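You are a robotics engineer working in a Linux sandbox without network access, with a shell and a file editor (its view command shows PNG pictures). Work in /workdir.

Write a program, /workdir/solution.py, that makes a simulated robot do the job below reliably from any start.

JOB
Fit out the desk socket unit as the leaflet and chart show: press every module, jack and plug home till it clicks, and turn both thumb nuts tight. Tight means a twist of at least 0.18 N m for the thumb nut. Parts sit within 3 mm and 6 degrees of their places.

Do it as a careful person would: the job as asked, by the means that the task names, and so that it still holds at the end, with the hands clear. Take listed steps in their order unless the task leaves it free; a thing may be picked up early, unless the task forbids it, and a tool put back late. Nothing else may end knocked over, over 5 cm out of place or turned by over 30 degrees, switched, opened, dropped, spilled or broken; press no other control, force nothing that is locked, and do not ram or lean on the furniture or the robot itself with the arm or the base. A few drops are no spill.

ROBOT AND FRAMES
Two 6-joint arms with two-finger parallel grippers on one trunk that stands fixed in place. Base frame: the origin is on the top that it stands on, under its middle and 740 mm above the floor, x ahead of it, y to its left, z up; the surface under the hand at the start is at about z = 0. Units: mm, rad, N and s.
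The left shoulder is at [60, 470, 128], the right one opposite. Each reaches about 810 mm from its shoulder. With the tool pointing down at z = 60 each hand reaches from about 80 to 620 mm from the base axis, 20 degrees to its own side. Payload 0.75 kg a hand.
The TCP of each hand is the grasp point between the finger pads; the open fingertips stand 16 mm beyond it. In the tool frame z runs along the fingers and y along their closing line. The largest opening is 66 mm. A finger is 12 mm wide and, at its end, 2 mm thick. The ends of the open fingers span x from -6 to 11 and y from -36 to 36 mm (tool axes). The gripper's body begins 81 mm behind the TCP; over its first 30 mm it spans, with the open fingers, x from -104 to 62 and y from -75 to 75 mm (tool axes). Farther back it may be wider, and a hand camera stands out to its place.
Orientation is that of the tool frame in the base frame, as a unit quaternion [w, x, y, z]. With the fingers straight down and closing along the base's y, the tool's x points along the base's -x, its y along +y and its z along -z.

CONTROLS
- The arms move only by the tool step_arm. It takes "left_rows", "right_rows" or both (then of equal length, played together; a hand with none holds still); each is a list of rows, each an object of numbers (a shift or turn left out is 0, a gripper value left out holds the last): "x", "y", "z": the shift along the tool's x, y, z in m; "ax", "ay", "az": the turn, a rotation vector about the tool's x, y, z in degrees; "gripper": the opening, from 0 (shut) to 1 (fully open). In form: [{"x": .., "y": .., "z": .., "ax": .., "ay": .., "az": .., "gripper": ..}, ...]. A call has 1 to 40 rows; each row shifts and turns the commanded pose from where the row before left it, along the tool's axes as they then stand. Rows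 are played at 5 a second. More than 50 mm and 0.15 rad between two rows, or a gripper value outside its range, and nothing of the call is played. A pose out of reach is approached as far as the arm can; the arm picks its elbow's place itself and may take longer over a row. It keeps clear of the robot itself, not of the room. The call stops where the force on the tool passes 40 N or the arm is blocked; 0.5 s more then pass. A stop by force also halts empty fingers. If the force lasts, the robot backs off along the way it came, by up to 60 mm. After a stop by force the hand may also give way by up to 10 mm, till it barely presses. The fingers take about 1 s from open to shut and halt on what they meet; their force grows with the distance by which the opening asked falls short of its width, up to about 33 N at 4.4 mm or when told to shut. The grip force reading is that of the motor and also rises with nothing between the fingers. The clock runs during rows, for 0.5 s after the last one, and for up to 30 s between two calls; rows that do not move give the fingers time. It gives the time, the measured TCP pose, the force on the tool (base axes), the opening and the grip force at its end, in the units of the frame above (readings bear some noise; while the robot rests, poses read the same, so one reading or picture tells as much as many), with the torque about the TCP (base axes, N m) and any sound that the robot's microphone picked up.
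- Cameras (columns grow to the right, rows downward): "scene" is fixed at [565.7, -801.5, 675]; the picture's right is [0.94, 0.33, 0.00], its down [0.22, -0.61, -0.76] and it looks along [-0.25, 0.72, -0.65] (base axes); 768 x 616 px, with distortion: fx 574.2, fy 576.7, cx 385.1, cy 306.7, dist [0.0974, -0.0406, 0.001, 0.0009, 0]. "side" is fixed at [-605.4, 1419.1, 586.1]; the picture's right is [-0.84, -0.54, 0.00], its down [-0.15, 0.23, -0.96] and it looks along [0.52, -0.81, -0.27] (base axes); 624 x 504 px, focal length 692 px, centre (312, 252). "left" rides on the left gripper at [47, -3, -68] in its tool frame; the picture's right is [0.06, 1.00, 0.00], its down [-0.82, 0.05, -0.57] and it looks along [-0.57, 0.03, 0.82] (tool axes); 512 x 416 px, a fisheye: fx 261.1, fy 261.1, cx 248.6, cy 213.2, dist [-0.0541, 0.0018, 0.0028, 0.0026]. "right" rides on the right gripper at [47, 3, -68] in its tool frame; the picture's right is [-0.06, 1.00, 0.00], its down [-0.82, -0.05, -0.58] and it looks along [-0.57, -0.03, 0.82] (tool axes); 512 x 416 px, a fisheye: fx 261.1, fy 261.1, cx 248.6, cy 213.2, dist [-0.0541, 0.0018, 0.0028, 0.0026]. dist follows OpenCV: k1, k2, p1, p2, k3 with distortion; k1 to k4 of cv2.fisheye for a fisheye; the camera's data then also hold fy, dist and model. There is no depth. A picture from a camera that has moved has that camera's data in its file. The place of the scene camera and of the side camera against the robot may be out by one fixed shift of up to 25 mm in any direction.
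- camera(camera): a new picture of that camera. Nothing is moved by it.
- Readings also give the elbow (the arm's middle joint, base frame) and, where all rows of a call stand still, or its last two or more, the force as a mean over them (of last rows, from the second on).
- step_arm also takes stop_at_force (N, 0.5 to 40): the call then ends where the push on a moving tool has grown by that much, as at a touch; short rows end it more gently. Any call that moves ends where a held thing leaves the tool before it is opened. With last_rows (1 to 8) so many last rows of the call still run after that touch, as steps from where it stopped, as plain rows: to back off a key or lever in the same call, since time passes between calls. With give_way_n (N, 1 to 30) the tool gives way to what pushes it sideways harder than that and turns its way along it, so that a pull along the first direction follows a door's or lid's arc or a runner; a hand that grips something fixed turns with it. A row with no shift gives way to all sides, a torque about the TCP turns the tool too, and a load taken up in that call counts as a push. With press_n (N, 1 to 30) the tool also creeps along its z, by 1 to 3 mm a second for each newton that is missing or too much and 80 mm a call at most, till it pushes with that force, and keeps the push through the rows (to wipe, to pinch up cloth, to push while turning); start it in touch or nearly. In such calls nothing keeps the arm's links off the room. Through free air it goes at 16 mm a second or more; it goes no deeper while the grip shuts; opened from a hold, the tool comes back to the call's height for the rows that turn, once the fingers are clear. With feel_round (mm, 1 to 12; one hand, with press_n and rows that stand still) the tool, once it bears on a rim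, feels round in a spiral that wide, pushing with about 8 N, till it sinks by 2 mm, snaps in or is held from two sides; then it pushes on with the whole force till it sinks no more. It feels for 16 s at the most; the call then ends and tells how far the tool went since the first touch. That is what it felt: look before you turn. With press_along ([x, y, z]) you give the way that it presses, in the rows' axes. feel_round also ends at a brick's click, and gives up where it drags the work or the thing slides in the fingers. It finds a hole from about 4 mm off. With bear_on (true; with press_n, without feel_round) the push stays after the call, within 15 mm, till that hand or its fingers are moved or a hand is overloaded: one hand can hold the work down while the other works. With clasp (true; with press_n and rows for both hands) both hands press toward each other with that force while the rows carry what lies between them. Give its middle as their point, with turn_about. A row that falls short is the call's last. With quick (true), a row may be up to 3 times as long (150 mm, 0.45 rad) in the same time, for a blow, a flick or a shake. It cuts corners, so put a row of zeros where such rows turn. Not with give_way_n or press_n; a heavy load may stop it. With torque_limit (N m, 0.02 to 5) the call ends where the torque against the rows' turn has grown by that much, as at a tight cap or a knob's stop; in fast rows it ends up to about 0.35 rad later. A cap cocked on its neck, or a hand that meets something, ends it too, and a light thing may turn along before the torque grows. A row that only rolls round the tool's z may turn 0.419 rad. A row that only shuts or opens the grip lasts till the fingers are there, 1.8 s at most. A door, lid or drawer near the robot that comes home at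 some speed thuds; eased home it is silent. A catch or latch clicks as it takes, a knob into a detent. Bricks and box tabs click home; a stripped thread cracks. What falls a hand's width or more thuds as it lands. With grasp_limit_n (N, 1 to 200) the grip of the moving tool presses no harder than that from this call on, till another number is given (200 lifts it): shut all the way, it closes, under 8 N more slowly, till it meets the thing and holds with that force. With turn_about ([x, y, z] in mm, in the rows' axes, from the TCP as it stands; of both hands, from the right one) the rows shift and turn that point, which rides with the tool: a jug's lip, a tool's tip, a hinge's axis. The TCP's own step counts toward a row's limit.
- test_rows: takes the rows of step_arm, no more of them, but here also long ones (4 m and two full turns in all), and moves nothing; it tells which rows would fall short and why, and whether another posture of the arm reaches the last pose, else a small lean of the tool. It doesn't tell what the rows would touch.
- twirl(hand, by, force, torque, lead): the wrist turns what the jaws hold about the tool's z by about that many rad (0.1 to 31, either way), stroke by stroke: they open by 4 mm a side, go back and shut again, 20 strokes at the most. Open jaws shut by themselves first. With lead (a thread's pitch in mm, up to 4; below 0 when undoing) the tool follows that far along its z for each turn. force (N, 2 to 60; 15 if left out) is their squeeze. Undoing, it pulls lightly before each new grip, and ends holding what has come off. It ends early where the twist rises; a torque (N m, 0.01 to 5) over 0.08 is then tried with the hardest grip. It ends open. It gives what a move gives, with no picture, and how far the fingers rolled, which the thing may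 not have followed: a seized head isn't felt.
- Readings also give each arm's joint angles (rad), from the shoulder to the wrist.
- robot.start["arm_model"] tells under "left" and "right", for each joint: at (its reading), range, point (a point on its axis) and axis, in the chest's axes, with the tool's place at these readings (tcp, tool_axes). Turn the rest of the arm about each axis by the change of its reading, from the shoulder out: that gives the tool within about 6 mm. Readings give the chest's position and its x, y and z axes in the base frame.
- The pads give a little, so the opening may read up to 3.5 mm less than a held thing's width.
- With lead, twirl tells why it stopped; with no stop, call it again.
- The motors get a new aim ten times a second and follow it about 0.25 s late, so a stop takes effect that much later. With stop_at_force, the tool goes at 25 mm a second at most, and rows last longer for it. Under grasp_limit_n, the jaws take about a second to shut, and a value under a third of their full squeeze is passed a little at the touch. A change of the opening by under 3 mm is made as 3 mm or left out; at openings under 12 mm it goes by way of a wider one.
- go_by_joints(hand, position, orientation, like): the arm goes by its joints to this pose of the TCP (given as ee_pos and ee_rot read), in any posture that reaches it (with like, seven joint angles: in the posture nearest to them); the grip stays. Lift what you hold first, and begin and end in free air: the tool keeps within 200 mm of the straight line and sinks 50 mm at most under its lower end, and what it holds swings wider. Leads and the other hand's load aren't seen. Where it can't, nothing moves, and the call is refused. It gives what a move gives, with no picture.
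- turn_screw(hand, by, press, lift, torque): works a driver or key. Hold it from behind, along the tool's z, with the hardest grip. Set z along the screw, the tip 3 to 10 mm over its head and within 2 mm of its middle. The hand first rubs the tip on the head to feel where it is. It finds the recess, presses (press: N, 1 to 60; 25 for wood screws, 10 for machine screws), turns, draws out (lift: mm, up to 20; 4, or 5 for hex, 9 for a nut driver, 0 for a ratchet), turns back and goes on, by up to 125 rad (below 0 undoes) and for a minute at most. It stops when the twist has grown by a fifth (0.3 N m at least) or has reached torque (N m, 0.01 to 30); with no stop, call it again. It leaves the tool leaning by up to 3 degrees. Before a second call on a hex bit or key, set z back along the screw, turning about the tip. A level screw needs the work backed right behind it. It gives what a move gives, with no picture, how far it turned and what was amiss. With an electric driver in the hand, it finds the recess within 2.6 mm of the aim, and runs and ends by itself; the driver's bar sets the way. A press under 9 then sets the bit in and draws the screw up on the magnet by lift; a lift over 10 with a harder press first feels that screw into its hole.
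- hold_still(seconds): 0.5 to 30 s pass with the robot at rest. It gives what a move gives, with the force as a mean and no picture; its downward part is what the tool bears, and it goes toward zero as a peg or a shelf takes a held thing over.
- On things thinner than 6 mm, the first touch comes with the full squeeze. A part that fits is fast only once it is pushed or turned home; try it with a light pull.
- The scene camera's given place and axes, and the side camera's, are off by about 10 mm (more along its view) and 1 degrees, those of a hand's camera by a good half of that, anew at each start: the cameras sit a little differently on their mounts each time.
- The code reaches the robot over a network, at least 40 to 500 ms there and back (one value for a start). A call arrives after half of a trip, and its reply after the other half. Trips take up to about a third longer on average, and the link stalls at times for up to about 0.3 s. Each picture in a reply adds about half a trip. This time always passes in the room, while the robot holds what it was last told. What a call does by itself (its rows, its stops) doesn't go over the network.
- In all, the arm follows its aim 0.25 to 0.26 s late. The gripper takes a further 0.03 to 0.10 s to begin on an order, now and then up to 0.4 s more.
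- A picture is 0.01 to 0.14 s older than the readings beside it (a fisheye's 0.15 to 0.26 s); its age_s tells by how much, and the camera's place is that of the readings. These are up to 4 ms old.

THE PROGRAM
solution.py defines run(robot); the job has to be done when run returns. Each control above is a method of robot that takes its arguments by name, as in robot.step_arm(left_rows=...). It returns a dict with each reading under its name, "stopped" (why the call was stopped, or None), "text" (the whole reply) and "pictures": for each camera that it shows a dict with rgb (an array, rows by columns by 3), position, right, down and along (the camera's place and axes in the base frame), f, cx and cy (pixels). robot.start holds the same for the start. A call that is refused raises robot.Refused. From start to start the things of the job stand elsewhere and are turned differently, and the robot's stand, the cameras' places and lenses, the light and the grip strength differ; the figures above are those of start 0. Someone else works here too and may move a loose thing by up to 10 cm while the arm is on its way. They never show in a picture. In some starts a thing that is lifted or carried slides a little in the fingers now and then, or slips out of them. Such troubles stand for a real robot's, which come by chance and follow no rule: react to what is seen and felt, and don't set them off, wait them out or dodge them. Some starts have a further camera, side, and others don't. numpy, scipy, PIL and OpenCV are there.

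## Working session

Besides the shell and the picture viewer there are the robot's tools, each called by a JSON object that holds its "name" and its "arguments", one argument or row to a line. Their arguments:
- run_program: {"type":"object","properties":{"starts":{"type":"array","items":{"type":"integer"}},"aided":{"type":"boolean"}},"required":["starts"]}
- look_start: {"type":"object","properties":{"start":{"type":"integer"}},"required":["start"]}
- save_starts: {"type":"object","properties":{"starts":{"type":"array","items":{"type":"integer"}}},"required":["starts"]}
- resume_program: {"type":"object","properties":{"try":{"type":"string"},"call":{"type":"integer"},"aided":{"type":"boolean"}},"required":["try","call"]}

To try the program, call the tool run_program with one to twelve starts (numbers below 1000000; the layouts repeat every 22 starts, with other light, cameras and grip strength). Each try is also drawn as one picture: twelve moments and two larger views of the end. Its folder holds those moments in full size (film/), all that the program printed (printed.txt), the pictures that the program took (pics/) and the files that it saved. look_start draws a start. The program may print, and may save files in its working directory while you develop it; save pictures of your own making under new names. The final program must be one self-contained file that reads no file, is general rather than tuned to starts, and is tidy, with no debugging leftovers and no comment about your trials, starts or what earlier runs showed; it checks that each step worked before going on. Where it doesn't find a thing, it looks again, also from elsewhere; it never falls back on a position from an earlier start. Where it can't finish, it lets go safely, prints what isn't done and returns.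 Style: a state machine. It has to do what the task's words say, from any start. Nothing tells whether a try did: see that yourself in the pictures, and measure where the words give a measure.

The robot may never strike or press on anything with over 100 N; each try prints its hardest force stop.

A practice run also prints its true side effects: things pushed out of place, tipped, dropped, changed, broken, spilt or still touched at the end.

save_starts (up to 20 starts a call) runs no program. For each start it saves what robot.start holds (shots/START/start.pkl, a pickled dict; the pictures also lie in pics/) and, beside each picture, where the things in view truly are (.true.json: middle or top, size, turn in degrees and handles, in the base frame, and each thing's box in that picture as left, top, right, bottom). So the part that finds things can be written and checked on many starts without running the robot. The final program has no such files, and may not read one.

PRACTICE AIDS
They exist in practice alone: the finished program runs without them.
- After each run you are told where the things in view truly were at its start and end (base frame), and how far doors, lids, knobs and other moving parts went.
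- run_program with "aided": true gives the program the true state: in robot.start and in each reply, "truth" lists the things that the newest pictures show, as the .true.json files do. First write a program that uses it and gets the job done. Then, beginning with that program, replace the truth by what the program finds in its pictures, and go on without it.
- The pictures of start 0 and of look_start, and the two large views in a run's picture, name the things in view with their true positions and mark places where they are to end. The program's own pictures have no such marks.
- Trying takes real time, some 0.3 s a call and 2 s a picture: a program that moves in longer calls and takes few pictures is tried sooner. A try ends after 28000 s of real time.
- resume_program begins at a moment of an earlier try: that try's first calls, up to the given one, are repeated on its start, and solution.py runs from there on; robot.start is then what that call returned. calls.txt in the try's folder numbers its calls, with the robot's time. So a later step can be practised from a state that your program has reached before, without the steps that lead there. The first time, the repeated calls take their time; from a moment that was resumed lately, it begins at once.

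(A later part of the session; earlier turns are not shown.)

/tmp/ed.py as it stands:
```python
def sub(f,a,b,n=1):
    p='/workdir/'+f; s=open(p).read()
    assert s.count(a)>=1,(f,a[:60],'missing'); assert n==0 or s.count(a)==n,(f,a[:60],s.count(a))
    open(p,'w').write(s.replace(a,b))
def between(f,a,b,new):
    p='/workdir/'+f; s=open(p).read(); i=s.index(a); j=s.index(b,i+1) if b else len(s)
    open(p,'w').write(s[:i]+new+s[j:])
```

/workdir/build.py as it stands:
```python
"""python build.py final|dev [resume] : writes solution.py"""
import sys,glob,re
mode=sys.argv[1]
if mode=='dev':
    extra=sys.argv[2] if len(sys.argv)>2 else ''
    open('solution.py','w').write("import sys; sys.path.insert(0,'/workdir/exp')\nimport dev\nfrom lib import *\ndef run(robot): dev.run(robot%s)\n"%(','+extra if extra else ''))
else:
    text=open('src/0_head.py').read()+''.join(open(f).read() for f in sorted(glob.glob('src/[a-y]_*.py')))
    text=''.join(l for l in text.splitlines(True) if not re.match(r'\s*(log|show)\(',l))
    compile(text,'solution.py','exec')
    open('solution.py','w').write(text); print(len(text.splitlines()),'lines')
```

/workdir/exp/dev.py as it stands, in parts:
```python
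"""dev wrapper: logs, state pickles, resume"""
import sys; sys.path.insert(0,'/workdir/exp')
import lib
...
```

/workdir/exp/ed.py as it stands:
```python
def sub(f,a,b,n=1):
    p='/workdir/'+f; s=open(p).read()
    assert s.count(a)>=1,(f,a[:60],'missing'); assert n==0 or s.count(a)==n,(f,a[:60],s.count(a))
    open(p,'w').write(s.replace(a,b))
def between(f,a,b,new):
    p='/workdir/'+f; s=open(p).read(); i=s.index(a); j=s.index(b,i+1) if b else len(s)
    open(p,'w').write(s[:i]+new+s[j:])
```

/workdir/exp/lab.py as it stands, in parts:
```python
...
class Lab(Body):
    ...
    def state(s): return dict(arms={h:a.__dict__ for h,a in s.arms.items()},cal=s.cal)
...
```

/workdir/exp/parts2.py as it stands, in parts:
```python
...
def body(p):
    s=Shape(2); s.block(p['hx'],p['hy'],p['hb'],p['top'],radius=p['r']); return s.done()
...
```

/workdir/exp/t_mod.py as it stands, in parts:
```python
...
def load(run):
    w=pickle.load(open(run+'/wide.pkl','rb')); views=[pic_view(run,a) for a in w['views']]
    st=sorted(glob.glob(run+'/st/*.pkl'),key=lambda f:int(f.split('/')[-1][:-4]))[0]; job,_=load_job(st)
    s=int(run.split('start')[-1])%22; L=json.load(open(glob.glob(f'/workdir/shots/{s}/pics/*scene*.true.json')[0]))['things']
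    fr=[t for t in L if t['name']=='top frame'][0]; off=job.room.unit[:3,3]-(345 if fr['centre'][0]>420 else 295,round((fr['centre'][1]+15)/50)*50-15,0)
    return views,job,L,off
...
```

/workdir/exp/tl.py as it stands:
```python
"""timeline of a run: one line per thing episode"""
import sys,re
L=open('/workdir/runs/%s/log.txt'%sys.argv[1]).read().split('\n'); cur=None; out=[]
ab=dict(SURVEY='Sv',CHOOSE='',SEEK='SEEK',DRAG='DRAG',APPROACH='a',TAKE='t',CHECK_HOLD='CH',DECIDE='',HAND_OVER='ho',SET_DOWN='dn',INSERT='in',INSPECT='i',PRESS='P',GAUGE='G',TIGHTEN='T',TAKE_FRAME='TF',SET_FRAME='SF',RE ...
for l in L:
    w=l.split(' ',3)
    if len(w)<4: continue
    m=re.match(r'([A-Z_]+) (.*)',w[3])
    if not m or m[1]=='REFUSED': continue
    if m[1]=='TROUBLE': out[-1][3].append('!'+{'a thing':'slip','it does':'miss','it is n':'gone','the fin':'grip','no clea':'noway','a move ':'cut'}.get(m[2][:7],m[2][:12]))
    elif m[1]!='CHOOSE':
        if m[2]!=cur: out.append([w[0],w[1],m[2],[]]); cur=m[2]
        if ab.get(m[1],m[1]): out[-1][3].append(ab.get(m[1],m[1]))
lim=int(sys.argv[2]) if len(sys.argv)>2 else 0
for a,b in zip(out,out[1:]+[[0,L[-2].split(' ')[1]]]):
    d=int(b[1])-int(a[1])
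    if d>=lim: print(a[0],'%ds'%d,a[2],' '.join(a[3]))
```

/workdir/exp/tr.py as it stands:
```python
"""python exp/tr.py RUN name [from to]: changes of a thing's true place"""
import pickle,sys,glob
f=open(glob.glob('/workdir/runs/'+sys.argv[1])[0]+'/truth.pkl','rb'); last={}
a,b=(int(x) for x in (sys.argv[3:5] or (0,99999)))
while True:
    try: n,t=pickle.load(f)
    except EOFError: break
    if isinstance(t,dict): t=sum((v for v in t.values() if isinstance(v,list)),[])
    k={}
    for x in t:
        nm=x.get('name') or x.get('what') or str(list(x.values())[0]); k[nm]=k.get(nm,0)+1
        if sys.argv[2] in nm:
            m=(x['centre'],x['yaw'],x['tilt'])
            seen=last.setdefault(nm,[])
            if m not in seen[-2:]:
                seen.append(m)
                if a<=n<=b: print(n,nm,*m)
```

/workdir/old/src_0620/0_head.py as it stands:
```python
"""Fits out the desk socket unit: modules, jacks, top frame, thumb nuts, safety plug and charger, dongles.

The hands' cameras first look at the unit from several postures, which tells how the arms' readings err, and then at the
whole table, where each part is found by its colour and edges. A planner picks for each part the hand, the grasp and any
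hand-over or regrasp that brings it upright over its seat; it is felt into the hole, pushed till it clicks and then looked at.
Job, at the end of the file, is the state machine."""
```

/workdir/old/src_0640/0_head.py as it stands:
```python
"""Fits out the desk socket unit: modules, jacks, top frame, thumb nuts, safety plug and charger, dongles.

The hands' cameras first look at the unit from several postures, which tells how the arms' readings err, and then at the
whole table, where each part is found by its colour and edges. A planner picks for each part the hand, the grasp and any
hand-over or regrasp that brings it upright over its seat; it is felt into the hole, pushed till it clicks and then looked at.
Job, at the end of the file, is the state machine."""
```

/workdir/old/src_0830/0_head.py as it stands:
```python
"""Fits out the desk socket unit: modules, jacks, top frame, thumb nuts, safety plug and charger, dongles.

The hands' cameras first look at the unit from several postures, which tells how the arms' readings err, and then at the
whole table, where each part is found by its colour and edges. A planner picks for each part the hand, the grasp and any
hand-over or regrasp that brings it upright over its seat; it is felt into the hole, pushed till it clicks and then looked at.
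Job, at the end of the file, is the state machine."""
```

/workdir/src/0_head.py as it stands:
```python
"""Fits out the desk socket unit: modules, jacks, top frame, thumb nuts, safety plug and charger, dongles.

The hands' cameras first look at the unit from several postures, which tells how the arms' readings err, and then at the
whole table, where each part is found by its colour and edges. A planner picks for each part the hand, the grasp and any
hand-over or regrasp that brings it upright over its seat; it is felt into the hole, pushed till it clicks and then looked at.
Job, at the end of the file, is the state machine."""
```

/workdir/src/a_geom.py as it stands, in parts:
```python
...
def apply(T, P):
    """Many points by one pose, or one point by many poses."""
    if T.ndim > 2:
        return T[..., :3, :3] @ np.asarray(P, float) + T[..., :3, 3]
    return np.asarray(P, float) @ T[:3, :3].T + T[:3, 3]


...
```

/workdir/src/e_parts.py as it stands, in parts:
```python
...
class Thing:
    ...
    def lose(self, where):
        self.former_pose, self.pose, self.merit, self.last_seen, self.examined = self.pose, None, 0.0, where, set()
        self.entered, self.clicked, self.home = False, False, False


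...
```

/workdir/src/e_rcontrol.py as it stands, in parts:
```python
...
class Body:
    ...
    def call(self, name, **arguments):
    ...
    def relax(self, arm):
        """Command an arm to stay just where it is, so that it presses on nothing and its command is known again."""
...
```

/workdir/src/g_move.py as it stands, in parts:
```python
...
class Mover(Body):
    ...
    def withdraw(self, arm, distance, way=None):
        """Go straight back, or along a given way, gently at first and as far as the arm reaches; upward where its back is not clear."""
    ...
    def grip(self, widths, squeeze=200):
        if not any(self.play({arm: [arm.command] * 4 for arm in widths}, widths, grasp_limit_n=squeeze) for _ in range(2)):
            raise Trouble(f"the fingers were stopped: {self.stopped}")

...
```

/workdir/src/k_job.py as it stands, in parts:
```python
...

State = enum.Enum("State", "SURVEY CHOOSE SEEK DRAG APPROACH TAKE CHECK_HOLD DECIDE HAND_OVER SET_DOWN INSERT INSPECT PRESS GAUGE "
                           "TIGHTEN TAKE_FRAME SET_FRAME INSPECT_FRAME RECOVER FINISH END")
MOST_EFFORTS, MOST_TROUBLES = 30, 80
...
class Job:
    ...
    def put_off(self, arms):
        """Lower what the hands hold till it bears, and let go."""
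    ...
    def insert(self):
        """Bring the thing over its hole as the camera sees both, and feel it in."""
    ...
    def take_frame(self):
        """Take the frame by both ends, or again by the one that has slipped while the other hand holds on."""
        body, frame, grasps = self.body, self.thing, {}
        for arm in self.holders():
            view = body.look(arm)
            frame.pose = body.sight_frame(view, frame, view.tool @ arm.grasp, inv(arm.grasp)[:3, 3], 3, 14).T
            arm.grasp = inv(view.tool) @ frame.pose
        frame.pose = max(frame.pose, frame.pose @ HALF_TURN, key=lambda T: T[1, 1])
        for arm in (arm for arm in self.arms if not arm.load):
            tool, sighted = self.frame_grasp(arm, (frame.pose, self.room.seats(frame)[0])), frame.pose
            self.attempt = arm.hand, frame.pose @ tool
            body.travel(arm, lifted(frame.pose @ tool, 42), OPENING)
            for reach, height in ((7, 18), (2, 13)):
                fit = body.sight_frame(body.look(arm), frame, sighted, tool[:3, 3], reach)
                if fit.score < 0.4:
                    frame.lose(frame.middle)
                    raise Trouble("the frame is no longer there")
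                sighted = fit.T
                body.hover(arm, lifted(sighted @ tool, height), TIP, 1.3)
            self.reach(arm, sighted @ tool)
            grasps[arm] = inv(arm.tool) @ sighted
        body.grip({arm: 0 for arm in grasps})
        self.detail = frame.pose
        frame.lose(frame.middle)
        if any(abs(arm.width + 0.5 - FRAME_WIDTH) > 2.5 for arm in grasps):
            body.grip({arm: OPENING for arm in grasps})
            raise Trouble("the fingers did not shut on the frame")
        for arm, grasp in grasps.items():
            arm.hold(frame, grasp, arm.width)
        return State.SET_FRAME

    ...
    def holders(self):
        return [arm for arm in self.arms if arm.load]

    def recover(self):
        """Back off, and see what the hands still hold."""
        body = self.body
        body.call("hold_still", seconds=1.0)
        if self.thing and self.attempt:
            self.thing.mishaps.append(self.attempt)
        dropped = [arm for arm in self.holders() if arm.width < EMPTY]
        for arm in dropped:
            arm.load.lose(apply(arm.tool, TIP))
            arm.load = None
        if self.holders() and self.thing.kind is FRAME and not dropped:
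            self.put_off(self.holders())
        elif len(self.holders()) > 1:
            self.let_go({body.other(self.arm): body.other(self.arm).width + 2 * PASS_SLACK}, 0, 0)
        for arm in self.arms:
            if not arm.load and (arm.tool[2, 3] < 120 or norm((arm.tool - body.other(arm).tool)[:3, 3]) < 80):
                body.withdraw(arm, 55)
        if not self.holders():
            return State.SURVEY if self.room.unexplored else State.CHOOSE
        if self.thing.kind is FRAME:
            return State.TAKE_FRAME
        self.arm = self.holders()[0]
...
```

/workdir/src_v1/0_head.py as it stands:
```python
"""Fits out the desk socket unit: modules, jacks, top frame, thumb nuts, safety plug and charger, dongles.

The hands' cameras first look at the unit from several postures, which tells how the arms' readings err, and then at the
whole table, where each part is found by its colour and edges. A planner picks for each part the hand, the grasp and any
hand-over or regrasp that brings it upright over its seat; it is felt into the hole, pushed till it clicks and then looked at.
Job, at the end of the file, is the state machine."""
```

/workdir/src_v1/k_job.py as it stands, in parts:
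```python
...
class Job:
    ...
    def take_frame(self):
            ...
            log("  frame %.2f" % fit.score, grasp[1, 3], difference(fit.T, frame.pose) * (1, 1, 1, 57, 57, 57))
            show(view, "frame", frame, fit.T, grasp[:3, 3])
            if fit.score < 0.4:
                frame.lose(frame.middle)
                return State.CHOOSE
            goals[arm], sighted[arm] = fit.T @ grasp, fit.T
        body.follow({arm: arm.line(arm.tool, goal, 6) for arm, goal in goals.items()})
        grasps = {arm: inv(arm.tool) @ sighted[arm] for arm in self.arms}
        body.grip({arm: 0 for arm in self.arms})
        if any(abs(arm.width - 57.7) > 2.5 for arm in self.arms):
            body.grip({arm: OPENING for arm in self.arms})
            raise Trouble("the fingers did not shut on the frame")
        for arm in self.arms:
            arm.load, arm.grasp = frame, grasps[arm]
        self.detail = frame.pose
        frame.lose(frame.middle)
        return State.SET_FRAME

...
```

```bash
cd /workdir; python - <<'E'
import sys; sys.path.insert(0,'exp')
from ed import *
sub('src/k_job.py','''        dropped = [arm for arm in self.holders() if arm.width < EMPTY]
        for arm in dropped:
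            arm.load.lose(apply(arm.tool, TIP))
            arm.load = None
        if self.holders() and self.thing.kind is FRAME and not dropped:
            self.put_off(self.holders())
        elif len(self.holders()) > 1:
''','''        for arm in self.holders():
            if arm.width < EMPTY:
                arm.load.lose(apply(arm.tool, TIP))
                arm.load = None
        if self.holders() and self.thing.kind is FRAME:
            self.thing.efforts += 2
            if self.thing.efforts >= MOST_EFFORTS:
                self.put_off(self.holders())
        elif len(self.holders()) > 1:
''')
sub('src/k_job.py','''        """Take the frame by both ends, or again by the one that has slipped while the other hand holds on."""''',
'''        """Take the frame by both ends; a hand that still holds its end holds on, and sees how the frame hangs from it."""''')
sub('src/k_job.py','''        body.grip({arm: 0 for arm in grasps})
        self.detail = frame.pose
''','''        body.grip({arm: 0 for arm in self.arms})
        self.detail = frame.pose
''')
E
cat > solution.py <<'E'
import sys; sys.path.insert(0,'/workdir/exp')
import dev
from lib import *
def patch(job):
    b=job.body; a=b.arms['left']; b.call('hold_still',seconds=0.5); fr=a.load; a.load=None
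    for arm in job.arms: b.relax(arm)
    if a.width>2:
        b.grip({a:66}); b.withdraw(a,22); b.grip({a:0})
    a.load=fr
def run(robot): dev.run(robot,'035_start54/st/724.pkl',patch,stop=lambda job,state: state.name=='APPROACH')
E
```

```text
(no output)
```

{"name": "resume_program", "arguments": {
  "try": "035_start54",
  "call": 724,
  "aided": true
}}

```text
start 54: the program ran to its end; ended at 1737 s after 45 calls; force stops 0; side effects: none; picture: runs/037_start54/film.png
truly, at the start (base frame, mm): top frame middle [395.0, -65.0, 17.0], turned -90.0 degrees; switch module middle [62.0, -233.0, 24.0], turned 56.0 degrees; socket module middle [408.0, 209.0, 21.0], turned 161.0 degrees; socket module middle [347.0, -420.0, 21.0], turned -12.0 degrees; charging module middle [307.0, 323.0, 21.0], turned 120.0 degrees; jack carrier middle [257.0, -449.0, 21.0], turned -79.0 degrees; jack carrier middle [188.0, 330.0, 21.0], turned 130.0 degrees; blank module middle [18.0, 114.0, 21.0], turned -28.0 degrees; network jack middle [287.0, 218.0, 9.0], turned 86.0 degrees; video jack middle [231.0, 90.0, 9.0], turned -86.0 degrees; network jack middle [230.0, 37.0, 9.0], turned -86.0 degrees; audio jack middle [239.0, -44.0, 9.0], turned 158.0 degrees; memory stick middle [185.0, -45.0, 40.0], turned -90.0 degrees; receiver dongle middle [452.0, -221.0, 4.0], turned -121.0 degrees; video dongle middle [185.0, -145.0, 50.0], turned -90.0 degrees; phone charger middle [371.0, -339.0, 12.0], turned -90.0 degrees
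truly, at the end (base frame, mm): top frame middle [295.0, -65.0, 43.0], turned -90.0 degrees; switch module middle [295.0, 79.0, 32.0], turned -90.0 degrees; socket module middle [295.0, 31.0, 29.0], turned 90.0 degrees; socket module middle [295.0, -17.0, 29.0], turned 90.0 degrees; charging module middle [295.0, -65.0, 29.0], turned -90.0 degrees; jack carrier middle [295.0, -113.0, 29.0], turned -90.0 degrees; jack carrier middle [295.0, -161.0, 29.0], turned -90.0 degrees; blank module middle [295.0, -209.0, 29.0], turned 90.0 degrees; network jack middle [307.0, -161.0, 47.0], turned 90.0 degrees; video jack middle [307.0, -113.0, 47.0], turned -90.0 degrees; network jack middle [284.0, -161.0, 47.0], turned -89.0 degrees; audio jack middle [284.0, -113.0, 47.0], turned -90.0 degrees; memory stick middle [185.0, -46.0, 40.0], turned -91.0 degrees; receiver dongle middle [452.0, -221.0, 4.0], turned -121.0 degrees; video dongle middle [185.0, -145.0, 50.0], turned -90.0 degrees; phone charger middle [371.0, -339.0, 12.0], turned -90.0 degrees
stopped by dev
```

```bash
cd /workdir; W=170 ./lg 037_start54 0 2000 | head -60; python exp/tr.py 037_start54 frame
```

```text
730   RECOVER top frame
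732   TAKE_FRAME top frame
733   frame 0.57 [0.5 1.8 0.9] [-5.0 0.0 0.3]
735   frame 0.57 [0.2 -1.3 -0.4] [-0.1 -0.3 -0.1]
738   frame 0.57 [-0.0 0.2 -0.1] [0.0 -0.1 -0.0]
742   SET_FRAME top frame
745   frame 0.58 [0.1 -0.1 0.1] [-0.0 0.3 -0.1]
745   gap [-0.2 -1.1 39.0]
746   frame 0.44 [0.1 -0.0 0.7] [-0.2 -0.4 0.1]
746   gap [-0.1 -0.8 39.4]
748   TEXT [0.2, 0.4, -11.8] | sank
749   felt [1.3 -0.8 10.7] [0.4 0.4 26.8]
750   TEXT [-1.2, -0.4, -11.5] | sank
751   felt [0.2 -1.0 11.1] [-0.2 -0.2 1.4]
752   TEXT [-0.1, -0.1, -0.1]
753   felt [0.8 -1.1 -0.4] [0.7 -0.2 2.0]
754   TEXT [-0.3, 0.7, 0.0]
755   felt [0.9 -0.4 -0.2] [0.9 0.4 0.7]
758   pressed [1.0 -0.3 -0.2] [0.9 0.4 0.7]
761   INSPECT_FRAME top frame
769   frame heights (-0.99, -1.29)
769   END
725 top frame [297.0, -65.0, 79.0] -90.0 1
728 top frame [296.0, -65.0, 71.0] -90.0 4
729 top frame [296.0, -65.0, 70.0] -90.0 4
730 top frame [296.0, -65.0, 69.0] -90.0 5
743 top frame [297.0, -65.0, 81.0] -90.0 0
744 top frame [295.0, -66.0, 82.0] -90.0 0
746 top frame [294.0, -66.0, 82.0] -90.0 0
747 top frame [295.0, -64.0, 69.0] -90.0 0
748 top frame [295.0, -65.0, 62.0] -90.0 2
750 top frame [295.0, -65.0, 50.0] -90.0 2
752 top frame [296.0, -65.0, 44.0] -90.0 0
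754 top frame [296.0, -65.0, 43.0] -90.0 1
755 top frame [295.0, -65.0, 43.0] -90.0 1
758 top frame [295.0, -65.0, 44.0] -90.0 1
759 top frame [295.0, -65.0, 43.0] -90.0 0
```

```bash
cd /workdir; for s in 46 50 47 48 52 53 55 61 63; do echo == $s; python exp/tl.py 035_start$s 170 | cut -c1-260; done
```

```text
== 46
318 173s yellow jack a t ho in i G i a t in
428 181s purple jack a t ho in i G i a t in
794 215s left thumb nut a t dn a t in i T
987 504s charger a t !grip SEEK a t !grip SEEK a t CH ho CH ho in i P i
1155 182s receiver a t ho CH ho CH ho CH in i
== 50
87 201s white socket a t in !miss CH in !miss CH in i
312 261s switch a t in !miss CH dn a t in !miss CH dn a t in i
415 192s purple jack a t ho in i G i a t in
527 176s orange jack a t CH dn a t ho in i G i
606 186s memory stick a t in i G i a t in CH in
890 211s left thumb nut a t dn a t in i T
1150 321s receiver DRAG a t dn CH dn CH dn CH dn a t !grip SEEK a t ho CH ho CH in i P i
== 47
262 180s purple jack a t ho in i G i a t in
740 181s left thumb nut a t in i T
== 48
339 208s green jack a t ho in CH in CH in i G i a t in
793 247s left thumb nut a !gone SEEK a t CH dn a t in i T
== 52
615 179s left thumb nut a t dn a t in i T
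== 53
249 177s switch a t in !miss CH in i P i
689 206s left thumb nut a t dn a t in i T
== 55
314 201s purple jack a t dn a t ho in i G i a t in
504 185s memory stick a t in CH in i G i a t CH in
815 177s left thumb nut a t dn a t in i T
1033 178s receiver DRAG a t CH ho CH in i P i
== 61
306 218s switch a t in CH in !miss CH in !miss CH in i
812 197s left thumb nut a t dn a t in i T
999 179s charger a t ho in CH in i P i
1075 207s receiver DRAG a t ho CH ho in CH in i P i
== 63
```

```bash
cd /workdir; rm -rf old/src_1000; cp -r src old/src_1000; python build.py dev "stop=lambda job,state: job.body.robot.t>4500"; cat solution.py; df -h /workdir | tail -1; du -sh runs
```

```text
import sys; sys.path.insert(0,'/workdir/exp')
import dev
from lib import *
def run(robot): dev.run(robot,stop=lambda job,state: job.body.robot.t>4500)
/dev/vda        252G  9.8G   72G  12% /
8.0G	runs
```

{"name": "run_program", "arguments": {
  "starts": [66,67,71,73,78,79,80,81,82,84,86,87],
  "aided": true
}}

```text
start 66: the program ran to its end; ended at 2213 s after 1061 calls; force stops 0; side effects: none; picture: runs/038_start66/film.png
truly, at the start (base frame, mm): top frame middle [445.0, -15.0, 17.0], turned -90.0 degrees; switch module middle [444.0, -270.0, 24.0], turned -92.0 degrees; socket module middle [434.0, 233.0, 21.0], turned 162.0 degrees; socket module middle [465.0, -457.0, 21.0], turned 51.0 degrees; charging module middle [72.0, 151.0, 21.0], turned -139.0 degrees; jack carrier middle [453.0, -371.0, 21.0], turned -135.0 degrees; jack carrier middle [415.0, 333.0, 21.0], turned 125.0 degrees; blank module middle [103.0, 253.0, 21.0], turned -152.0 degrees; network jack middle [339.0, 371.0, 9.0], turned 66.0 degrees; video jack middle [292.0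, 197.0, 9.0], turned 101.0 degrees; network jack middle [198.0, 174.0, 9.0], turned 64.0 degrees; audio jack middle [142.0, -95.0, 9.0], turned -145.0 degrees; memory stick middle [235.0, 5.0, 40.0], turned -90.0 degrees; receiver dongle middle [284.0, -248.0, 4.0], turned 116.0 degrees; video dongle middle [235.0, -95.0, 50.0], turned -90.0 degrees; phone charger middle [323.0, -351.0, 12.0], turned 32.0 degrees
truly, at the end (base frame, mm): top frame middle [345.0, -15.0, 43.0], turned -90.0 degrees; switch module middle [345.0, 129.0, 32.0], turned 90.0 degrees; socket module middle [345.0, 81.0, 29.0], turned 90.0 degrees; socket module middle [345.0, 33.0, 29.0], turned 90.0 degrees; charging module middle [345.0, -15.0, 29.0], turned -90.0 degrees; jack carrier middle [345.0, -63.0, 29.0], turned -90.0 degrees; jack carrier middle [345.0, -111.0, 29.0], turned -91.0 degrees; blank module middle [345.0, -159.0, 29.0], turned 90.0 degrees; network jack middle [357.0, -111.0, 47.0], turned -90.0 degrees; video jack middle [357.0, -63.0, 47.0], turned 90.0 degrees; network jack middle [334.0, -111.0, 47.0], turned 90.0 degrees; audio jack middle [334.0, -63.0, 47.0], turned 90.0 degrees; memory stick middle [356.0, -15.0, 66.0], turned -90.0 degrees; receiver dongle middle [334.0, -15.0, 57.0], turned -90.0 degrees; video dongle middle [356.0, -62.0, 87.0], turned 91.0 degrees; phone charger middle [345.0, 81.0, 63.0], turned 90.0 degrees
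Every part has clicked home and both thumb nuts are tight.

start 67: the program ran to its end; ended at 3690 s after 1431 calls; force stops 0; side effects: none; picture: runs/038_start67/film.png
truly, at the start (base frame, mm): top frame middle [445.0, -15.0, 17.0], turned -90.0 degrees; switch module middle [256.0, -467.0, 24.0], turned -109.0 degrees; socket module middle [293.0, 339.0, 21.0], turned 134.0 degrees; socket module middle [353.0, -508.0, 21.0], turned -53.0 degrees; charging module middle [428.0, 439.0, 21.0], turned 77.0 degrees; jack carrier middle [276.0, -346.0, 21.0], turned -108.0 degrees; jack carrier middle [327.0, 461.0, 21.0], turned 166.0 degrees; blank module middle [423.0, 232.0, 21.0], turned -6.0 degrees; network jack middle [178.0, 63.0, 9.0], turned 136.0 degrees; video jack middle [277.0, -36.0, 9.0], turned 76.0 degrees; network jack middle [273.0, 150.0, 9.0], turned 83.0 degrees; audio jack middle [118.0, 223.0, 9.0], turned -25.0 degrees; memory stick middle [235.0, 5.0, 40.0], turned -90.0 degrees; receiver dongle middle [347.0, -101.0, 8.0], turned 92.0 degrees; video dongle middle [235.0, -95.0, 50.0], turned -90.0 degrees; phone charger middle [432.0, -380.0, 12.0], turned 113.0 degrees
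truly, at the end (base frame, mm): top frame middle [345.0, -15.0, 43.0], turned -90.0 degrees; switch module middle [345.0, 129.0, 32.0], turned 90.0 degrees; socket module middle [345.0, 81.0, 29.0], turned 90.0 degrees; socket module middle [345.0, 33.0, 29.0], turned -90.0 degrees; charging module middle [345.0, -15.0, 29.0], turned -90.0 degrees; jack carrier middle [345.0, -63.0, 29.0], turned -90.0 degrees; jack carrier middle [345.0, -111.0, 29.0], turned -90.0 degrees; blank module middle [345.0, -159.0, 29.0], turned -90.0 degrees; network jack middle [356.0, -111.0, 47.0], turned -90.0 degrees; video jack middle [357.0, -63.0, 47.0], turned 90.0 degrees; network jack middle [334.0, -111.0, 47.0], turned 89.0 degrees; audio jack middle [334.0, -63.0, 47.0], turned -90.0 degrees; memory stick middle [356.0, -15.0, 66.0], turned 90.0 degrees; receiver dongle middle [331.0, -37.0, 54.0], turned 72.0 degrees; video dongle middle [356.0, -63.0, 87.0], turned -90.0 degrees; phone charger middle [345.0, 81.0, 63.0], turned 90.0 degrees
Not done: receiver

start 71: the program ran to its end; ended at 2819 s after 1206 calls; force stops 0; side effects: none; picture: runs/038_start71/film.png
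truly, at the start (base frame, mm): top frame middle [395.0, 35.0, 17.0], turned -90.0 degrees; switch module middle [107.0, -59.0, 24.0], turned -38.0 degrees; socket module middle [13.0, 163.0, 21.0], turned 82.0 degrees; socket module middle [409.0, -355.0, 21.0], turned -34.0 degrees; charging module middle [395.0, 394.0, 21.0], turned 170.0 degrees; jack carrier middle [119.0, -283.0, 21.0], turned 68.0 degrees; jack carrier middle [293.0, 310.0, 21.0], turned -118.0 degrees; blank module middle [388.0, 300.0, 21.0], turned 1.0 degrees; network jack middle [442.0, 82.0, 9.0], turned 88.0 degrees; video jack middle [52.0, 67.0, 9.0], turned 55.0 degrees; network jack middle [120.0, 168.0, 9.0], turned 24.0 degrees; audio jack middle [286.0, 78.0, 13.0], turned -178.0 degrees; memory stick middle [185.0, 55.0, 40.0], turned -90.0 degrees; receiver dongle middle [159.0, 338.0, 4.0], turned 138.0 degrees; video dongle middle [185.0, -45.0, 50.0], turned -90.0 degrees; phone charger middle [344.0, -300.0, 12.0], turned -179.0 degrees
truly, at the end (base frame, mm): top frame middle [295.0, 35.0, 43.0], turned -90.0 degrees; switch module middle [295.0, 179.0, 32.0], turned -90.0 degrees; socket module middle [295.0, 131.0, 29.0], turned -90.0 degrees; socket module middle [295.0, 83.0, 29.0], turned 90.0 degrees; charging module middle [295.0, 35.0, 29.0], turned -90.0 degrees; jack carrier middle [295.0, -13.0, 29.0], turned -90.0 degrees; jack carrier middle [295.0, -61.0, 29.0], turned -90.0 degrees; blank module middle [295.0, -109.0, 29.0], turned 90.0 degrees; network jack middle [307.0, -61.0, 47.0], turned -90.0 degrees; video jack middle [307.0, -13.0, 47.0], turned 90.0 degrees; network jack middle [284.0, -61.0, 47.0], turned 90.0 degrees; audio jack middle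 [284.0, -13.0, 47.0], turned 90.0 degrees; memory stick middle [307.0, 36.0, 66.0], turned 89.0 degrees; receiver dongle middle [283.0, 35.0, 57.0], turned -90.0 degrees; video dongle middle [307.0, -13.0, 88.0], turned 90.0 degrees; phone charger middle [295.0, 131.0, 63.0], turned 90.0 degrees
Every part has clicked home and both thumb nuts are tight.

start 73: the program ran to its end; ended at 2645 s after 1107 calls; force stops 0; side effects: none; picture: runs/038_start73/film.png
truly, at the start (base frame, mm): top frame middle [445.0, -65.0, 17.0], turned -90.0 degrees; switch module middle [131.0, -194.0, 24.0], turned 153.0 degrees; socket module middle [234.0, 404.0, 21.0], turned -168.0 degrees; socket module middle [8.0, -253.0, 21.0], turned 103.0 degrees; charging module middle [350.0, 312.0, 21.0], turned 45.0 degrees; jack carrier middle [227.0, -514.0, 21.0], turned -14.0 degrees; jack carrier middle [323.0, 201.0, 21.0], turned -155.0 degrees; blank module middle [212.0, 300.0, 21.0], turned -124.0 degrees; network jack middle [480.0, 203.0, 9.0], turned 21.0 degrees; video jack middle [287.0, -200.0, 9.0], turned -24.0 degrees; network jack middle [427.0, 193.0, 9.0], turned 73.0 degrees; audio jack middle [126.0, 184.0, 9.0], turned 47.0 degrees; memory stick middle [235.0, -45.0, 40.0], turned -90.0 degrees; receiver dongle middle [392.0, -311.0, 4.0], turned 129.0 degrees; video dongle middle [235.0, -145.0, 50.0], turned -90.0 degrees; phone charger middle [342.0, -312.0, 13.0], turned -167.0 degrees
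truly, at the end (base frame, mm): top frame middle [345.0, -64.0, 43.0], turned -90.0 degrees; switch module middle [345.0, 79.0, 32.0], turned 90.0 degrees; socket module middle [345.0, 31.0, 29.0], turned 90.0 degrees; socket module middle [345.0, -17.0, 29.0], turned -90.0 degrees; charging module middle [345.0, -65.0, 29.0], turned -90.0 degrees; jack carrier middle [345.0, -113.0, 29.0], turned -90.0 degrees; jack carrier middle [345.0, -161.0, 29.0], turned -90.0 degrees; blank module middle [345.0, -209.0, 29.0], turned 0.0 degrees; network jack middle [357.0, -161.0, 47.0], turned -90.0 degrees; video jack middle [357.0, -113.0, 47.0], turned -90.0 degrees; network jack middle [334.0, -161.0, 47.0], turned 90.0 degrees; audio jack middle [334.0, -113.0, 47.0], turned -90.0 degrees; memory stick middle [356.0, -65.0, 66.0], turned 89.0 degrees; receiver dongle middle [334.0, -65.0, 57.0], turned -90.0 degrees; video dongle middle [356.0, -113.0, 87.0], turned 92.0 degrees; phone charger middle [345.0, 32.0, 63.0], turned -90.0 degrees
Every part has clicked home and both thumb nuts are tight.

start 78: the program ran to its end; ended at 2771 s after 1143 calls; force stops 0; side effects: none; picture: runs/038_start78/film.png
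truly, at the start (base frame, mm): top frame middle [445.0, -15.0, 17.0], turned -90.0 degrees; switch module middle [85.0, -245.0, 24.0], turned 37.0 degrees; socket module middle [247.0, 336.0, 21.0], turned 155.0 degrees; socket module middle [226.0, -381.0, 21.0], turned -103.0 degrees; charging module middle [386.0, 340.0, 21.0], turned -156.0 degrees; jack carrier middle [371.0, -366.0, 21.0], turned -102.0 degrees; jack carrier middle [134.0, 214.0, 21.0], turned 94.0 degrees; blank module middle [456.0, 427.0, 21.0], turned 16.0 degrees; network jack middle [198.0, 93.0, 9.0], turned -28.0 degrees; video jack middle [140.0, 87.0, 9.0], turned -169.0 degrees; network jack middle [379.0, 250.0, 9.0], turned -50.0 degrees; audio jack middle [305.0, 184.0, 9.0], turned -9.0 degrees; memory stick middle [235.0, 5.0, 40.0], turned -90.0 degrees; receiver dongle middle [330.0, -247.0, 5.0], turned -42.0 degrees; video dongle middle [235.0, -95.0, 50.0], turned -90.0 degrees; phone charger middle [126.0, -73.0, 12.0], turned 123.0 degrees
truly, at the end (base frame, mm): top frame middle [345.0, -15.0, 43.0], turned -90.0 degrees; switch module middle [345.0, 129.0, 32.0], turned -90.0 degrees; socket module middle [345.0, 81.0, 29.0], turned -90.0 degrees; socket module middle [345.0, 33.0, 29.0], turned 90.0 degrees; charging module middle [345.0, -15.0, 29.0], turned -90.0 degrees; jack carrier middle [345.0, -63.0, 29.0], turned -90.0 degrees; jack carrier middle [345.0, -111.0, 29.0], turned -90.0 degrees; blank module middle [345.0, -159.0, 29.0], turned 90.0 degrees; network jack middle [357.0, -111.0, 47.0], turned 90.0 degrees; video jack middle [357.0, -63.0, 47.0], turned 91.0 degrees; network jack middle [334.0, -111.0, 47.0], turned -90.0 degrees; audio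 jack middle [334.0, -63.0, 47.0], turned 90.0 degrees; memory stick middle [356.0, -15.0, 66.0], turned -92.0 degrees; receiver dongle middle [334.0, -15.0, 57.0], turned -89.0 degrees; video dongle middle [357.0, -63.0, 87.0], turned 91.0 degrees; phone charger middle [345.0, 81.0, 63.0], turned -90.0 degrees
Every part has clicked home and both thumb nuts are tight.

start 79: the program ran to its end; ended at 2698 s after 1098 calls; force stops 0; side effects: none; picture: runs/038_start79/film.png
truly, at the start (base frame, mm): top frame middle [445.0, -15.0, 17.0], turned -90.0 degrees; switch module middle [422.0, -379.0, 24.0], turned -48.0 degrees; socket module middle [396.0, 249.0, 21.0], turned -48.0 degrees; socket module middle [315.0, -316.0, 21.0], turned -137.0 degrees; charging module middle [42.0, 163.0, 21.0], turned -129.0 degrees; jack carrier middle [151.0, -194.0, 21.0], turned -169.0 degrees; jack carrier middle [236.0, 313.0, 21.0], turned -165.0 degrees; blank module middle [378.0, 457.0, 21.0], turned 36.0 degrees; network jack middle [249.0, 374.0, 9.0], turned 134.0 degrees; video jack middle [420.0, 338.0, 9.0], turned -65.0 degrees; network jack middle [159.0, -107.0, 9.0], turned -145.0 degrees; audio jack middle [299.0, 141.0, 9.0], turned 9.0 degrees; memory stick middle [235.0, 5.0, 40.0], turned -90.0 degrees; receiver dongle middle [372.0, -242.0, 4.0], turned -6.0 degrees; video dongle middle [235.0, -95.0, 50.0], turned -90.0 degrees; phone charger middle [85.0, -87.0, 12.0], turned 139.0 degrees
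truly, at the end (base frame, mm): top frame middle [345.0, -16.0, 43.0], turned -90.0 degrees; switch module middle [345.0, 129.0, 32.0], turned 90.0 degrees; socket module middle [345.0, 81.0, 29.0], turned 90.0 degrees; socket module middle [345.0, 33.0, 29.0], turned 90.0 degrees; charging module middle [345.0, -15.0, 29.0], turned -90.0 degrees; jack carrier middle [345.0, -63.0, 29.0], turned -90.0 degrees; jack carrier middle [345.0, -111.0, 29.0], turned -90.0 degrees; blank module middle [345.0, -159.0, 29.0], turned 90.0 degrees; network jack middle [356.0, -111.0, 47.0], turned -90.0 degrees; video jack middle [357.0, -63.0, 47.0], turned 91.0 degrees; network jack middle [333.0, -111.0, 47.0], turned -90.0 degrees; audio jack middle [334.0, -63.0, 47.0], turned -90.0 degrees; memory stick middle [356.0, -16.0, 66.0], turned -89.0 degrees; receiver dongle middle [333.0, -15.0, 57.0], turned -90.0 degrees; video dongle middle [357.0, -63.0, 88.0], turned 91.0 degrees; phone charger middle [345.0, 81.0, 63.0], turned -90.0 degrees
Every part has clicked home and both thumb nuts are tight.

start 80: the program ran to its end; ended at 2991 s after 1185 calls; force stops 0; side effects: none; picture: runs/038_start80/film.png
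truly, at the start (base frame, mm): top frame middle [445.0, -15.0, 17.0], turned -90.0 degrees; switch module middle [302.0, -496.0, 24.0], turned -64.0 degrees; socket module middle [391.0, 333.0, 21.0], turned -116.0 degrees; socket module middle [93.0, -290.0, 21.0], turned 73.0 degrees; charging module middle [71.0, 181.0, 21.0], turned -129.0 degrees; jack carrier middle [483.0, -293.0, 21.0], turned -91.0 degrees; jack carrier middle [315.0, 279.0, 21.0], turned -6.0 degrees; blank module middle [261.0, 375.0, 21.0], turned 128.0 degrees; network jack middle [458.0, 275.0, 9.0], turned 54.0 degrees; video jack middle [509.0, 61.0, 9.0], turned -89.0 degrees; network jack middle [147.0, 205.0, 9.0], turned 157.0 degrees; audio jack middle [298.0, 29.0, 9.0], turned -83.0 degrees; memory stick middle [235.0, 5.0, 40.0], turned -90.0 degrees; receiver dongle middle [174.0, -270.0, 4.0], turned 97.0 degrees; video dongle middle [235.0, -95.0, 50.0], turned -90.0 degrees; phone charger middle [172.0, -131.0, 12.0], turned -7.0 degrees
truly, at the end (base frame, mm): top frame middle [345.0, -15.0, 43.0], turned -90.0 degrees; switch module middle [345.0, 129.0, 32.0], turned -90.0 degrees; socket module middle [345.0, 81.0, 29.0], turned 90.0 degrees; socket module middle [345.0, 33.0, 29.0], turned 90.0 degrees; charging module middle [345.0, -15.0, 29.0], turned -90.0 degrees; jack carrier middle [345.0, -63.0, 29.0], turned -90.0 degrees; jack carrier middle [345.0, -111.0, 29.0], turned -90.0 degrees; blank module middle [345.0, -159.0, 29.0], turned -90.0 degrees; network jack middle [356.0, -111.0, 47.0], turned 90.0 degrees; video jack middle [357.0, -63.0, 47.0], turned 90.0 degrees; network jack middle [334.0, -111.0, 47.0], turned -90.0 degrees; audio jack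 middle [334.0, -63.0, 47.0], turned -90.0 degrees; memory stick middle [356.0, -15.0, 66.0], turned 90.0 degrees; receiver dongle middle [333.0, -15.0, 57.0], turned -90.0 degrees; video dongle middle [357.0, -62.0, 87.0], turned 90.0 degrees; phone charger middle [345.0, 82.0, 63.0], turned -90.0 degrees
Every part has clicked home and both thumb nuts are tight.

start 81: the program ran to its end; ended at 2428 s after 1151 calls; force stops 0; side effects: none; picture: runs/038_start81/film.png
truly, at the start (base frame, mm): top frame middle [445.0, -65.0, 17.0], turned -90.0 degrees; switch module middle [193.0, -541.0, 24.0], turned -16.0 degrees; socket module middle [99.0, 16.0, 21.0], turned -129.0 degrees; socket module middle [301.0, -392.0, 21.0], turned -8.0 degrees; charging module middle [415.0, 252.0, 21.0], turned 61.0 degrees; jack carrier middle [401.0, -373.0, 21.0], turned -2.0 degrees; jack carrier middle [300.0, 185.0, 21.0], turned -33.0 degrees; blank module middle [296.0, 267.0, 21.0], turned 120.0 degrees; network jack middle [289.0, 343.0, 9.0], turned -149.0 degrees; video jack middle [430.0, 190.0, 9.0], turned 45.0 degrees; network jack middle [170.0, 92.0, 9.0], turned 28.0 degrees; audio jack middle [391.0, 60.0, 9.0], turned -172.0 degrees; memory stick middle [235.0, -45.0, 40.0], turned -90.0 degrees; receiver dongle middle [395.0, -218.0, 4.0], turned 1.0 degrees; video dongle middle [235.0, -145.0, 50.0], turned -90.0 degrees; phone charger middle [314.0, -505.0, 12.0], turned -62.0 degrees
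truly, at the end (base frame, mm): top frame middle [345.0, -65.0, 43.0], turned -90.0 degrees; switch module middle [345.0, 79.0, 32.0], turned -90.0 degrees; socket module middle [345.0, 31.0, 29.0], turned -90.0 degrees; socket module middle [345.0, -17.0, 29.0], turned 90.0 degrees; charging module middle [345.0, -65.0, 29.0], turned -90.0 degrees; jack carrier middle [345.0, -113.0, 29.0], turned -90.0 degrees; jack carrier middle [345.0, -161.0, 29.0], turned -90.0 degrees; blank module middle [345.0, -209.0, 29.0], turned 180.0 degrees; network jack middle [357.0, -161.0, 47.0], turned -90.0 degrees; video jack middle [357.0, -113.0, 47.0], turned 90.0 degrees; network jack middle [334.0, -161.0, 47.0], turned 90.0 degrees; audio jack middle [334.0, -113.0, 47.0], turned 90.0 degrees; memory stick middle [356.0, -65.0, 66.0], turned 92.0 degrees; receiver dongle middle [334.0, -64.0, 57.0], turned -90.0 degrees; video dongle middle [357.0, -113.0, 88.0], turned -89.0 degrees; phone charger middle [345.0, 32.0, 63.0], turned -90.0 degrees
Every part has clicked home and both thumb nuts are tight.

start 82: the program ran to its end; ended at 3643 s after 1516 calls; force stops 0; side effects: none; picture: runs/038_start82/film.png
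truly, at the start (base frame, mm): top frame middle [395.0, 35.0, 17.0], turned -90.0 degrees; switch module middle [45.0, -121.0, 24.0], turned 76.0 degrees; socket module middle [262.0, 481.0, 21.0], turned 140.0 degrees; socket module middle [131.0, -287.0, 21.0], turned -150.0 degrees; charging module middle [248.0, 359.0, 21.0], turned 19.0 degrees; jack carrier middle [235.0, -350.0, 21.0], turned -178.0 degrees; jack carrier middle [360.0, 410.0, 21.0], turned -120.0 degrees; blank module middle [72.0, 304.0, 21.0], turned -164.0 degrees; network jack middle [108.0, 97.0, 9.0], turned 156.0 degrees; video jack middle [251.0, 287.0, 9.0], turned -83.0 degrees; network jack middle [106.0, 14.0, 9.0], turned 112.0 degrees; audio jack middle [315.0, 301.0, 9.0], turned -167.0 degrees; memory stick middle [185.0, 55.0, 40.0], turned -90.0 degrees; receiver dongle middle [152.0, 188.0, 4.0], turned 21.0 degrees; video dongle middle [185.0, -45.0, 50.0], turned -90.0 degrees; phone charger middle [242.0, 25.0, 12.0], turned 173.0 degrees
truly, at the end (base frame, mm): top frame middle [295.0, 36.0, 43.0], turned -90.0 degrees; switch module middle [295.0, 179.0, 32.0], turned -90.0 degrees; socket module middle [295.0, 131.0, 29.0], turned 90.0 degrees; socket module middle [295.0, 83.0, 29.0], turned 90.0 degrees; charging module middle [295.0, 35.0, 29.0], turned -90.0 degrees; jack carrier middle [295.0, -13.0, 29.0], turned -90.0 degrees; jack carrier middle [295.0, -61.0, 29.0], turned -90.0 degrees; blank module middle [295.0, -109.0, 29.0], turned 0.0 degrees; network jack middle [306.0, -61.0, 47.0], turned 90.0 degrees; video jack middle [307.0, -13.0, 47.0], turned 90.0 degrees; network jack middle [283.0, -61.0, 47.0], turned -90.0 degrees; audio jack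 middle [284.0, -13.0, 47.0], turned -90.0 degrees; memory stick middle [306.0, 35.0, 66.0], turned 91.0 degrees; receiver dongle middle [283.0, 35.0, 57.0], turned -90.0 degrees; video dongle middle [306.0, -14.0, 87.0], turned 90.0 degrees; phone charger middle [295.0, 131.0, 63.0], turned -90.0 degrees
Every part has clicked home and both thumb nuts are tight.

start 84: the program ran to its end; ended at 2580 s after 1142 calls; force stops 0; side effects: none; picture: runs/038_start84/film.png
truly, at the start (base frame, mm): top frame middle [445.0, -15.0, 17.0], turned -90.0 degrees; switch module middle [379.0, -412.0, 24.0], turned -62.0 degrees; socket module middle [226.0, 316.0, 21.0], turned -4.0 degrees; socket module middle [499.0, -315.0, 21.0], turned -79.0 degrees; charging module middle [330.0, 282.0, 21.0], turned 44.0 degrees; jack carrier middle [135.0, -189.0, 21.0], turned 105.0 degrees; jack carrier middle [169.0, 43.0, 21.0], turned -131.0 degrees; blank module middle [433.0, 291.0, 21.0], turned 56.0 degrees; network jack middle [150.0, -94.0, 9.0], turned 102.0 degrees; video jack middle [387.0, 174.0, 9.0], turned 6.0 degrees; network jack middle [152.0, 264.0, 9.0], turned 93.0 degrees; audio jack middle [318.0, -238.0, 9.0], turned -100.0 degrees; memory stick middle [235.0, 5.0, 40.0], turned -90.0 degrees; receiver dongle middle [286.0, -3.0, 4.0], turned 57.0 degrees; video dongle middle [235.0, -95.0, 50.0], turned -90.0 degrees; phone charger middle [282.0, -350.0, 12.0], turned -107.0 degrees
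truly, at the end (base frame, mm): top frame middle [345.0, -14.0, 43.0], turned -90.0 degrees; switch module middle [345.0, 129.0, 32.0], turned -90.0 degrees; socket module middle [345.0, 81.0, 29.0], turned -90.0 degrees; socket module middle [345.0, 33.0, 29.0], turned 90.0 degrees; charging module middle [345.0, -15.0, 29.0], turned -90.0 degrees; jack carrier middle [345.0, -63.0, 29.0], turned -90.0 degrees; jack carrier middle [345.0, -111.0, 29.0], turned -90.0 degrees; blank module middle [345.0, -159.0, 29.0], turned 90.0 degrees; network jack middle [357.0, -111.0, 47.0], turned 90.0 degrees; video jack middle [357.0, -63.0, 47.0], turned 90.0 degrees; network jack middle [334.0, -111.0, 47.0], turned -90.0 degrees; audio jack middle [334.0, -63.0, 47.0], turned -91.0 degrees; memory stick middle [356.0, -15.0, 66.0], turned -92.0 degrees; receiver dongle middle [334.0, -14.0, 57.0], turned -90.0 degrees; video dongle middle [357.0, -62.0, 87.0], turned -90.0 degrees; phone charger middle [345.0, 81.0, 63.0], turned -90.0 degrees
Every part has clicked home and both thumb nuts are tight.

start 86: the program ran to its end; ended at 3228 s after 1296 calls; force stops 0; side effects: none; picture: runs/038_start86/film.png
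truly, at the start (base frame, mm): top frame middle [445.0, -15.0, 17.0], turned -90.0 degrees; switch module middle [275.0, -150.0, 24.0], turned 86.0 degrees; socket module middle [156.0, 203.0, 21.0], turned -164.0 degrees; socket module middle [386.0, -274.0, 21.0], turned 25.0 degrees; charging module middle [381.0, 309.0, 21.0], turned -80.0 degrees; jack carrier middle [303.0, -466.0, 21.0], turned 144.0 degrees; jack carrier middle [481.0, 265.0, 21.0], turned 23.0 degrees; blank module middle [417.0, 385.0, 21.0], turned 126.0 degrees; network jack middle [266.0, 402.0, 9.0], turned -39.0 degrees; video jack middle [203.0, -11.0, 9.0], turned 155.0 degrees; network jack middle [266.0, 94.0, 9.0], turned 147.0 degrees; audio jack middle [277.0, 257.0, 9.0], turned 112.0 degrees; memory stick middle [235.0, 5.0, 40.0], turned -90.0 degrees; receiver dongle middle [161.0, 3.0, 4.0], turned -131.0 degrees; video dongle middle [235.0, -95.0, 50.0], turned -90.0 degrees; phone charger middle [139.0, 83.0, 12.0], turned -60.0 degrees
truly, at the end (base frame, mm): top frame middle [346.0, -15.0, 43.0], turned -90.0 degrees; switch module middle [345.0, 129.0, 32.0], turned 90.0 degrees; socket module middle [345.0, 81.0, 29.0], turned -90.0 degrees; socket module middle [345.0, 33.0, 29.0], turned -90.0 degrees; charging module middle [345.0, -15.0, 29.0], turned -90.0 degrees; jack carrier middle [345.0, -63.0, 29.0], turned -90.0 degrees; jack carrier middle [345.0, -111.0, 29.0], turned -90.0 degrees; blank module middle [345.0, -159.0, 29.0], turned 90.0 degrees; network jack middle [357.0, -111.0, 47.0], turned 90.0 degrees; video jack middle [357.0, -63.0, 47.0], turned -90.0 degrees; network jack middle [334.0, -111.0, 47.0], turned -90.0 degrees; audio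 jack middle [334.0, -63.0, 47.0], turned 90.0 degrees; memory stick middle [356.0, -15.0, 66.0], turned 92.0 degrees; receiver dongle middle [333.0, -15.0, 57.0], turned -90.0 degrees; video dongle middle [356.0, -64.0, 87.0], turned 90.0 degrees; phone charger middle [345.0, 82.0, 63.0], turned -90.0 degrees
Every part has clicked home and both thumb nuts are tight.

start 87: the program ran to its end; ended at 2670 s after 1173 calls; force stops 0; side effects: none; picture: runs/038_start87/film.png
truly, at the start (base frame, mm): top frame middle [395.0, 35.0, 17.0], turned -90.0 degrees; switch module middle [246.0, -412.0, 24.0], turned -90.0 degrees; socket module middle [88.0, 319.0, 21.0], turned 54.0 degrees; socket module middle [7.0, -305.0, 21.0], turned 167.0 degrees; charging module middle [320.0, 339.0, 21.0], turned -39.0 degrees; jack carrier middle [104.0, -169.0, 21.0], turned -171.0 degrees; jack carrier middle [192.0, 398.0, 21.0], turned -110.0 degrees; blank module middle [276.0, 414.0, 21.0], turned 2.0 degrees; network jack middle [284.0, 271.0, 9.0], turned -105.0 degrees; video jack middle [192.0, 323.0, 9.0], turned 159.0 degrees; network jack middle [122.0, -84.0, 9.0], turned -98.0 degrees; audio jack middle [323.0, 254.0, 9.0], turned 111.0 degrees; memory stick middle [185.0, 55.0, 40.0], turned -90.0 degrees; receiver dongle middle [130.0, 113.0, 4.0], turned -98.0 degrees; video dongle middle [185.0, -45.0, 50.0], turned -90.0 degrees; phone charger middle [352.0, -317.0, 12.0], turned -102.0 degrees
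truly, at the end (base frame, mm): top frame middle [295.0, 35.0, 43.0], turned -90.0 degrees; switch module middle [295.0, 179.0, 32.0], turned 90.0 degrees; socket module middle [295.0, 131.0, 29.0], turned 90.0 degrees; socket module middle [295.0, 83.0, 29.0], turned 90.0 degrees; charging module middle [295.0, 35.0, 29.0], turned -90.0 degrees; jack carrier middle [295.0, -13.0, 29.0], turned -90.0 degrees; jack carrier middle [295.0, -61.0, 29.0], turned -90.0 degrees; blank module middle [295.0, -109.0, 29.0], turned 90.0 degrees; network jack middle [306.0, -61.0, 47.0], turned 90.0 degrees; video jack middle [307.0, -13.0, 47.0], turned -90.0 degrees; network jack middle [283.0, -61.0, 47.0], turned 90.0 degrees; audio jack middle [284.0, -13.0, 47.0], turned -90.0 degrees; memory stick middle [307.0, 35.0, 66.0], turned 91.0 degrees; receiver dongle middle [283.0, 35.0, 57.0], turned -90.0 degrees; video dongle middle [306.0, -13.0, 87.0], turned 90.0 degrees; phone charger middle [295.0, 131.0, 63.0], turned 90.0 degrees
Every part has clicked home and both thumb nuts are tight.
```

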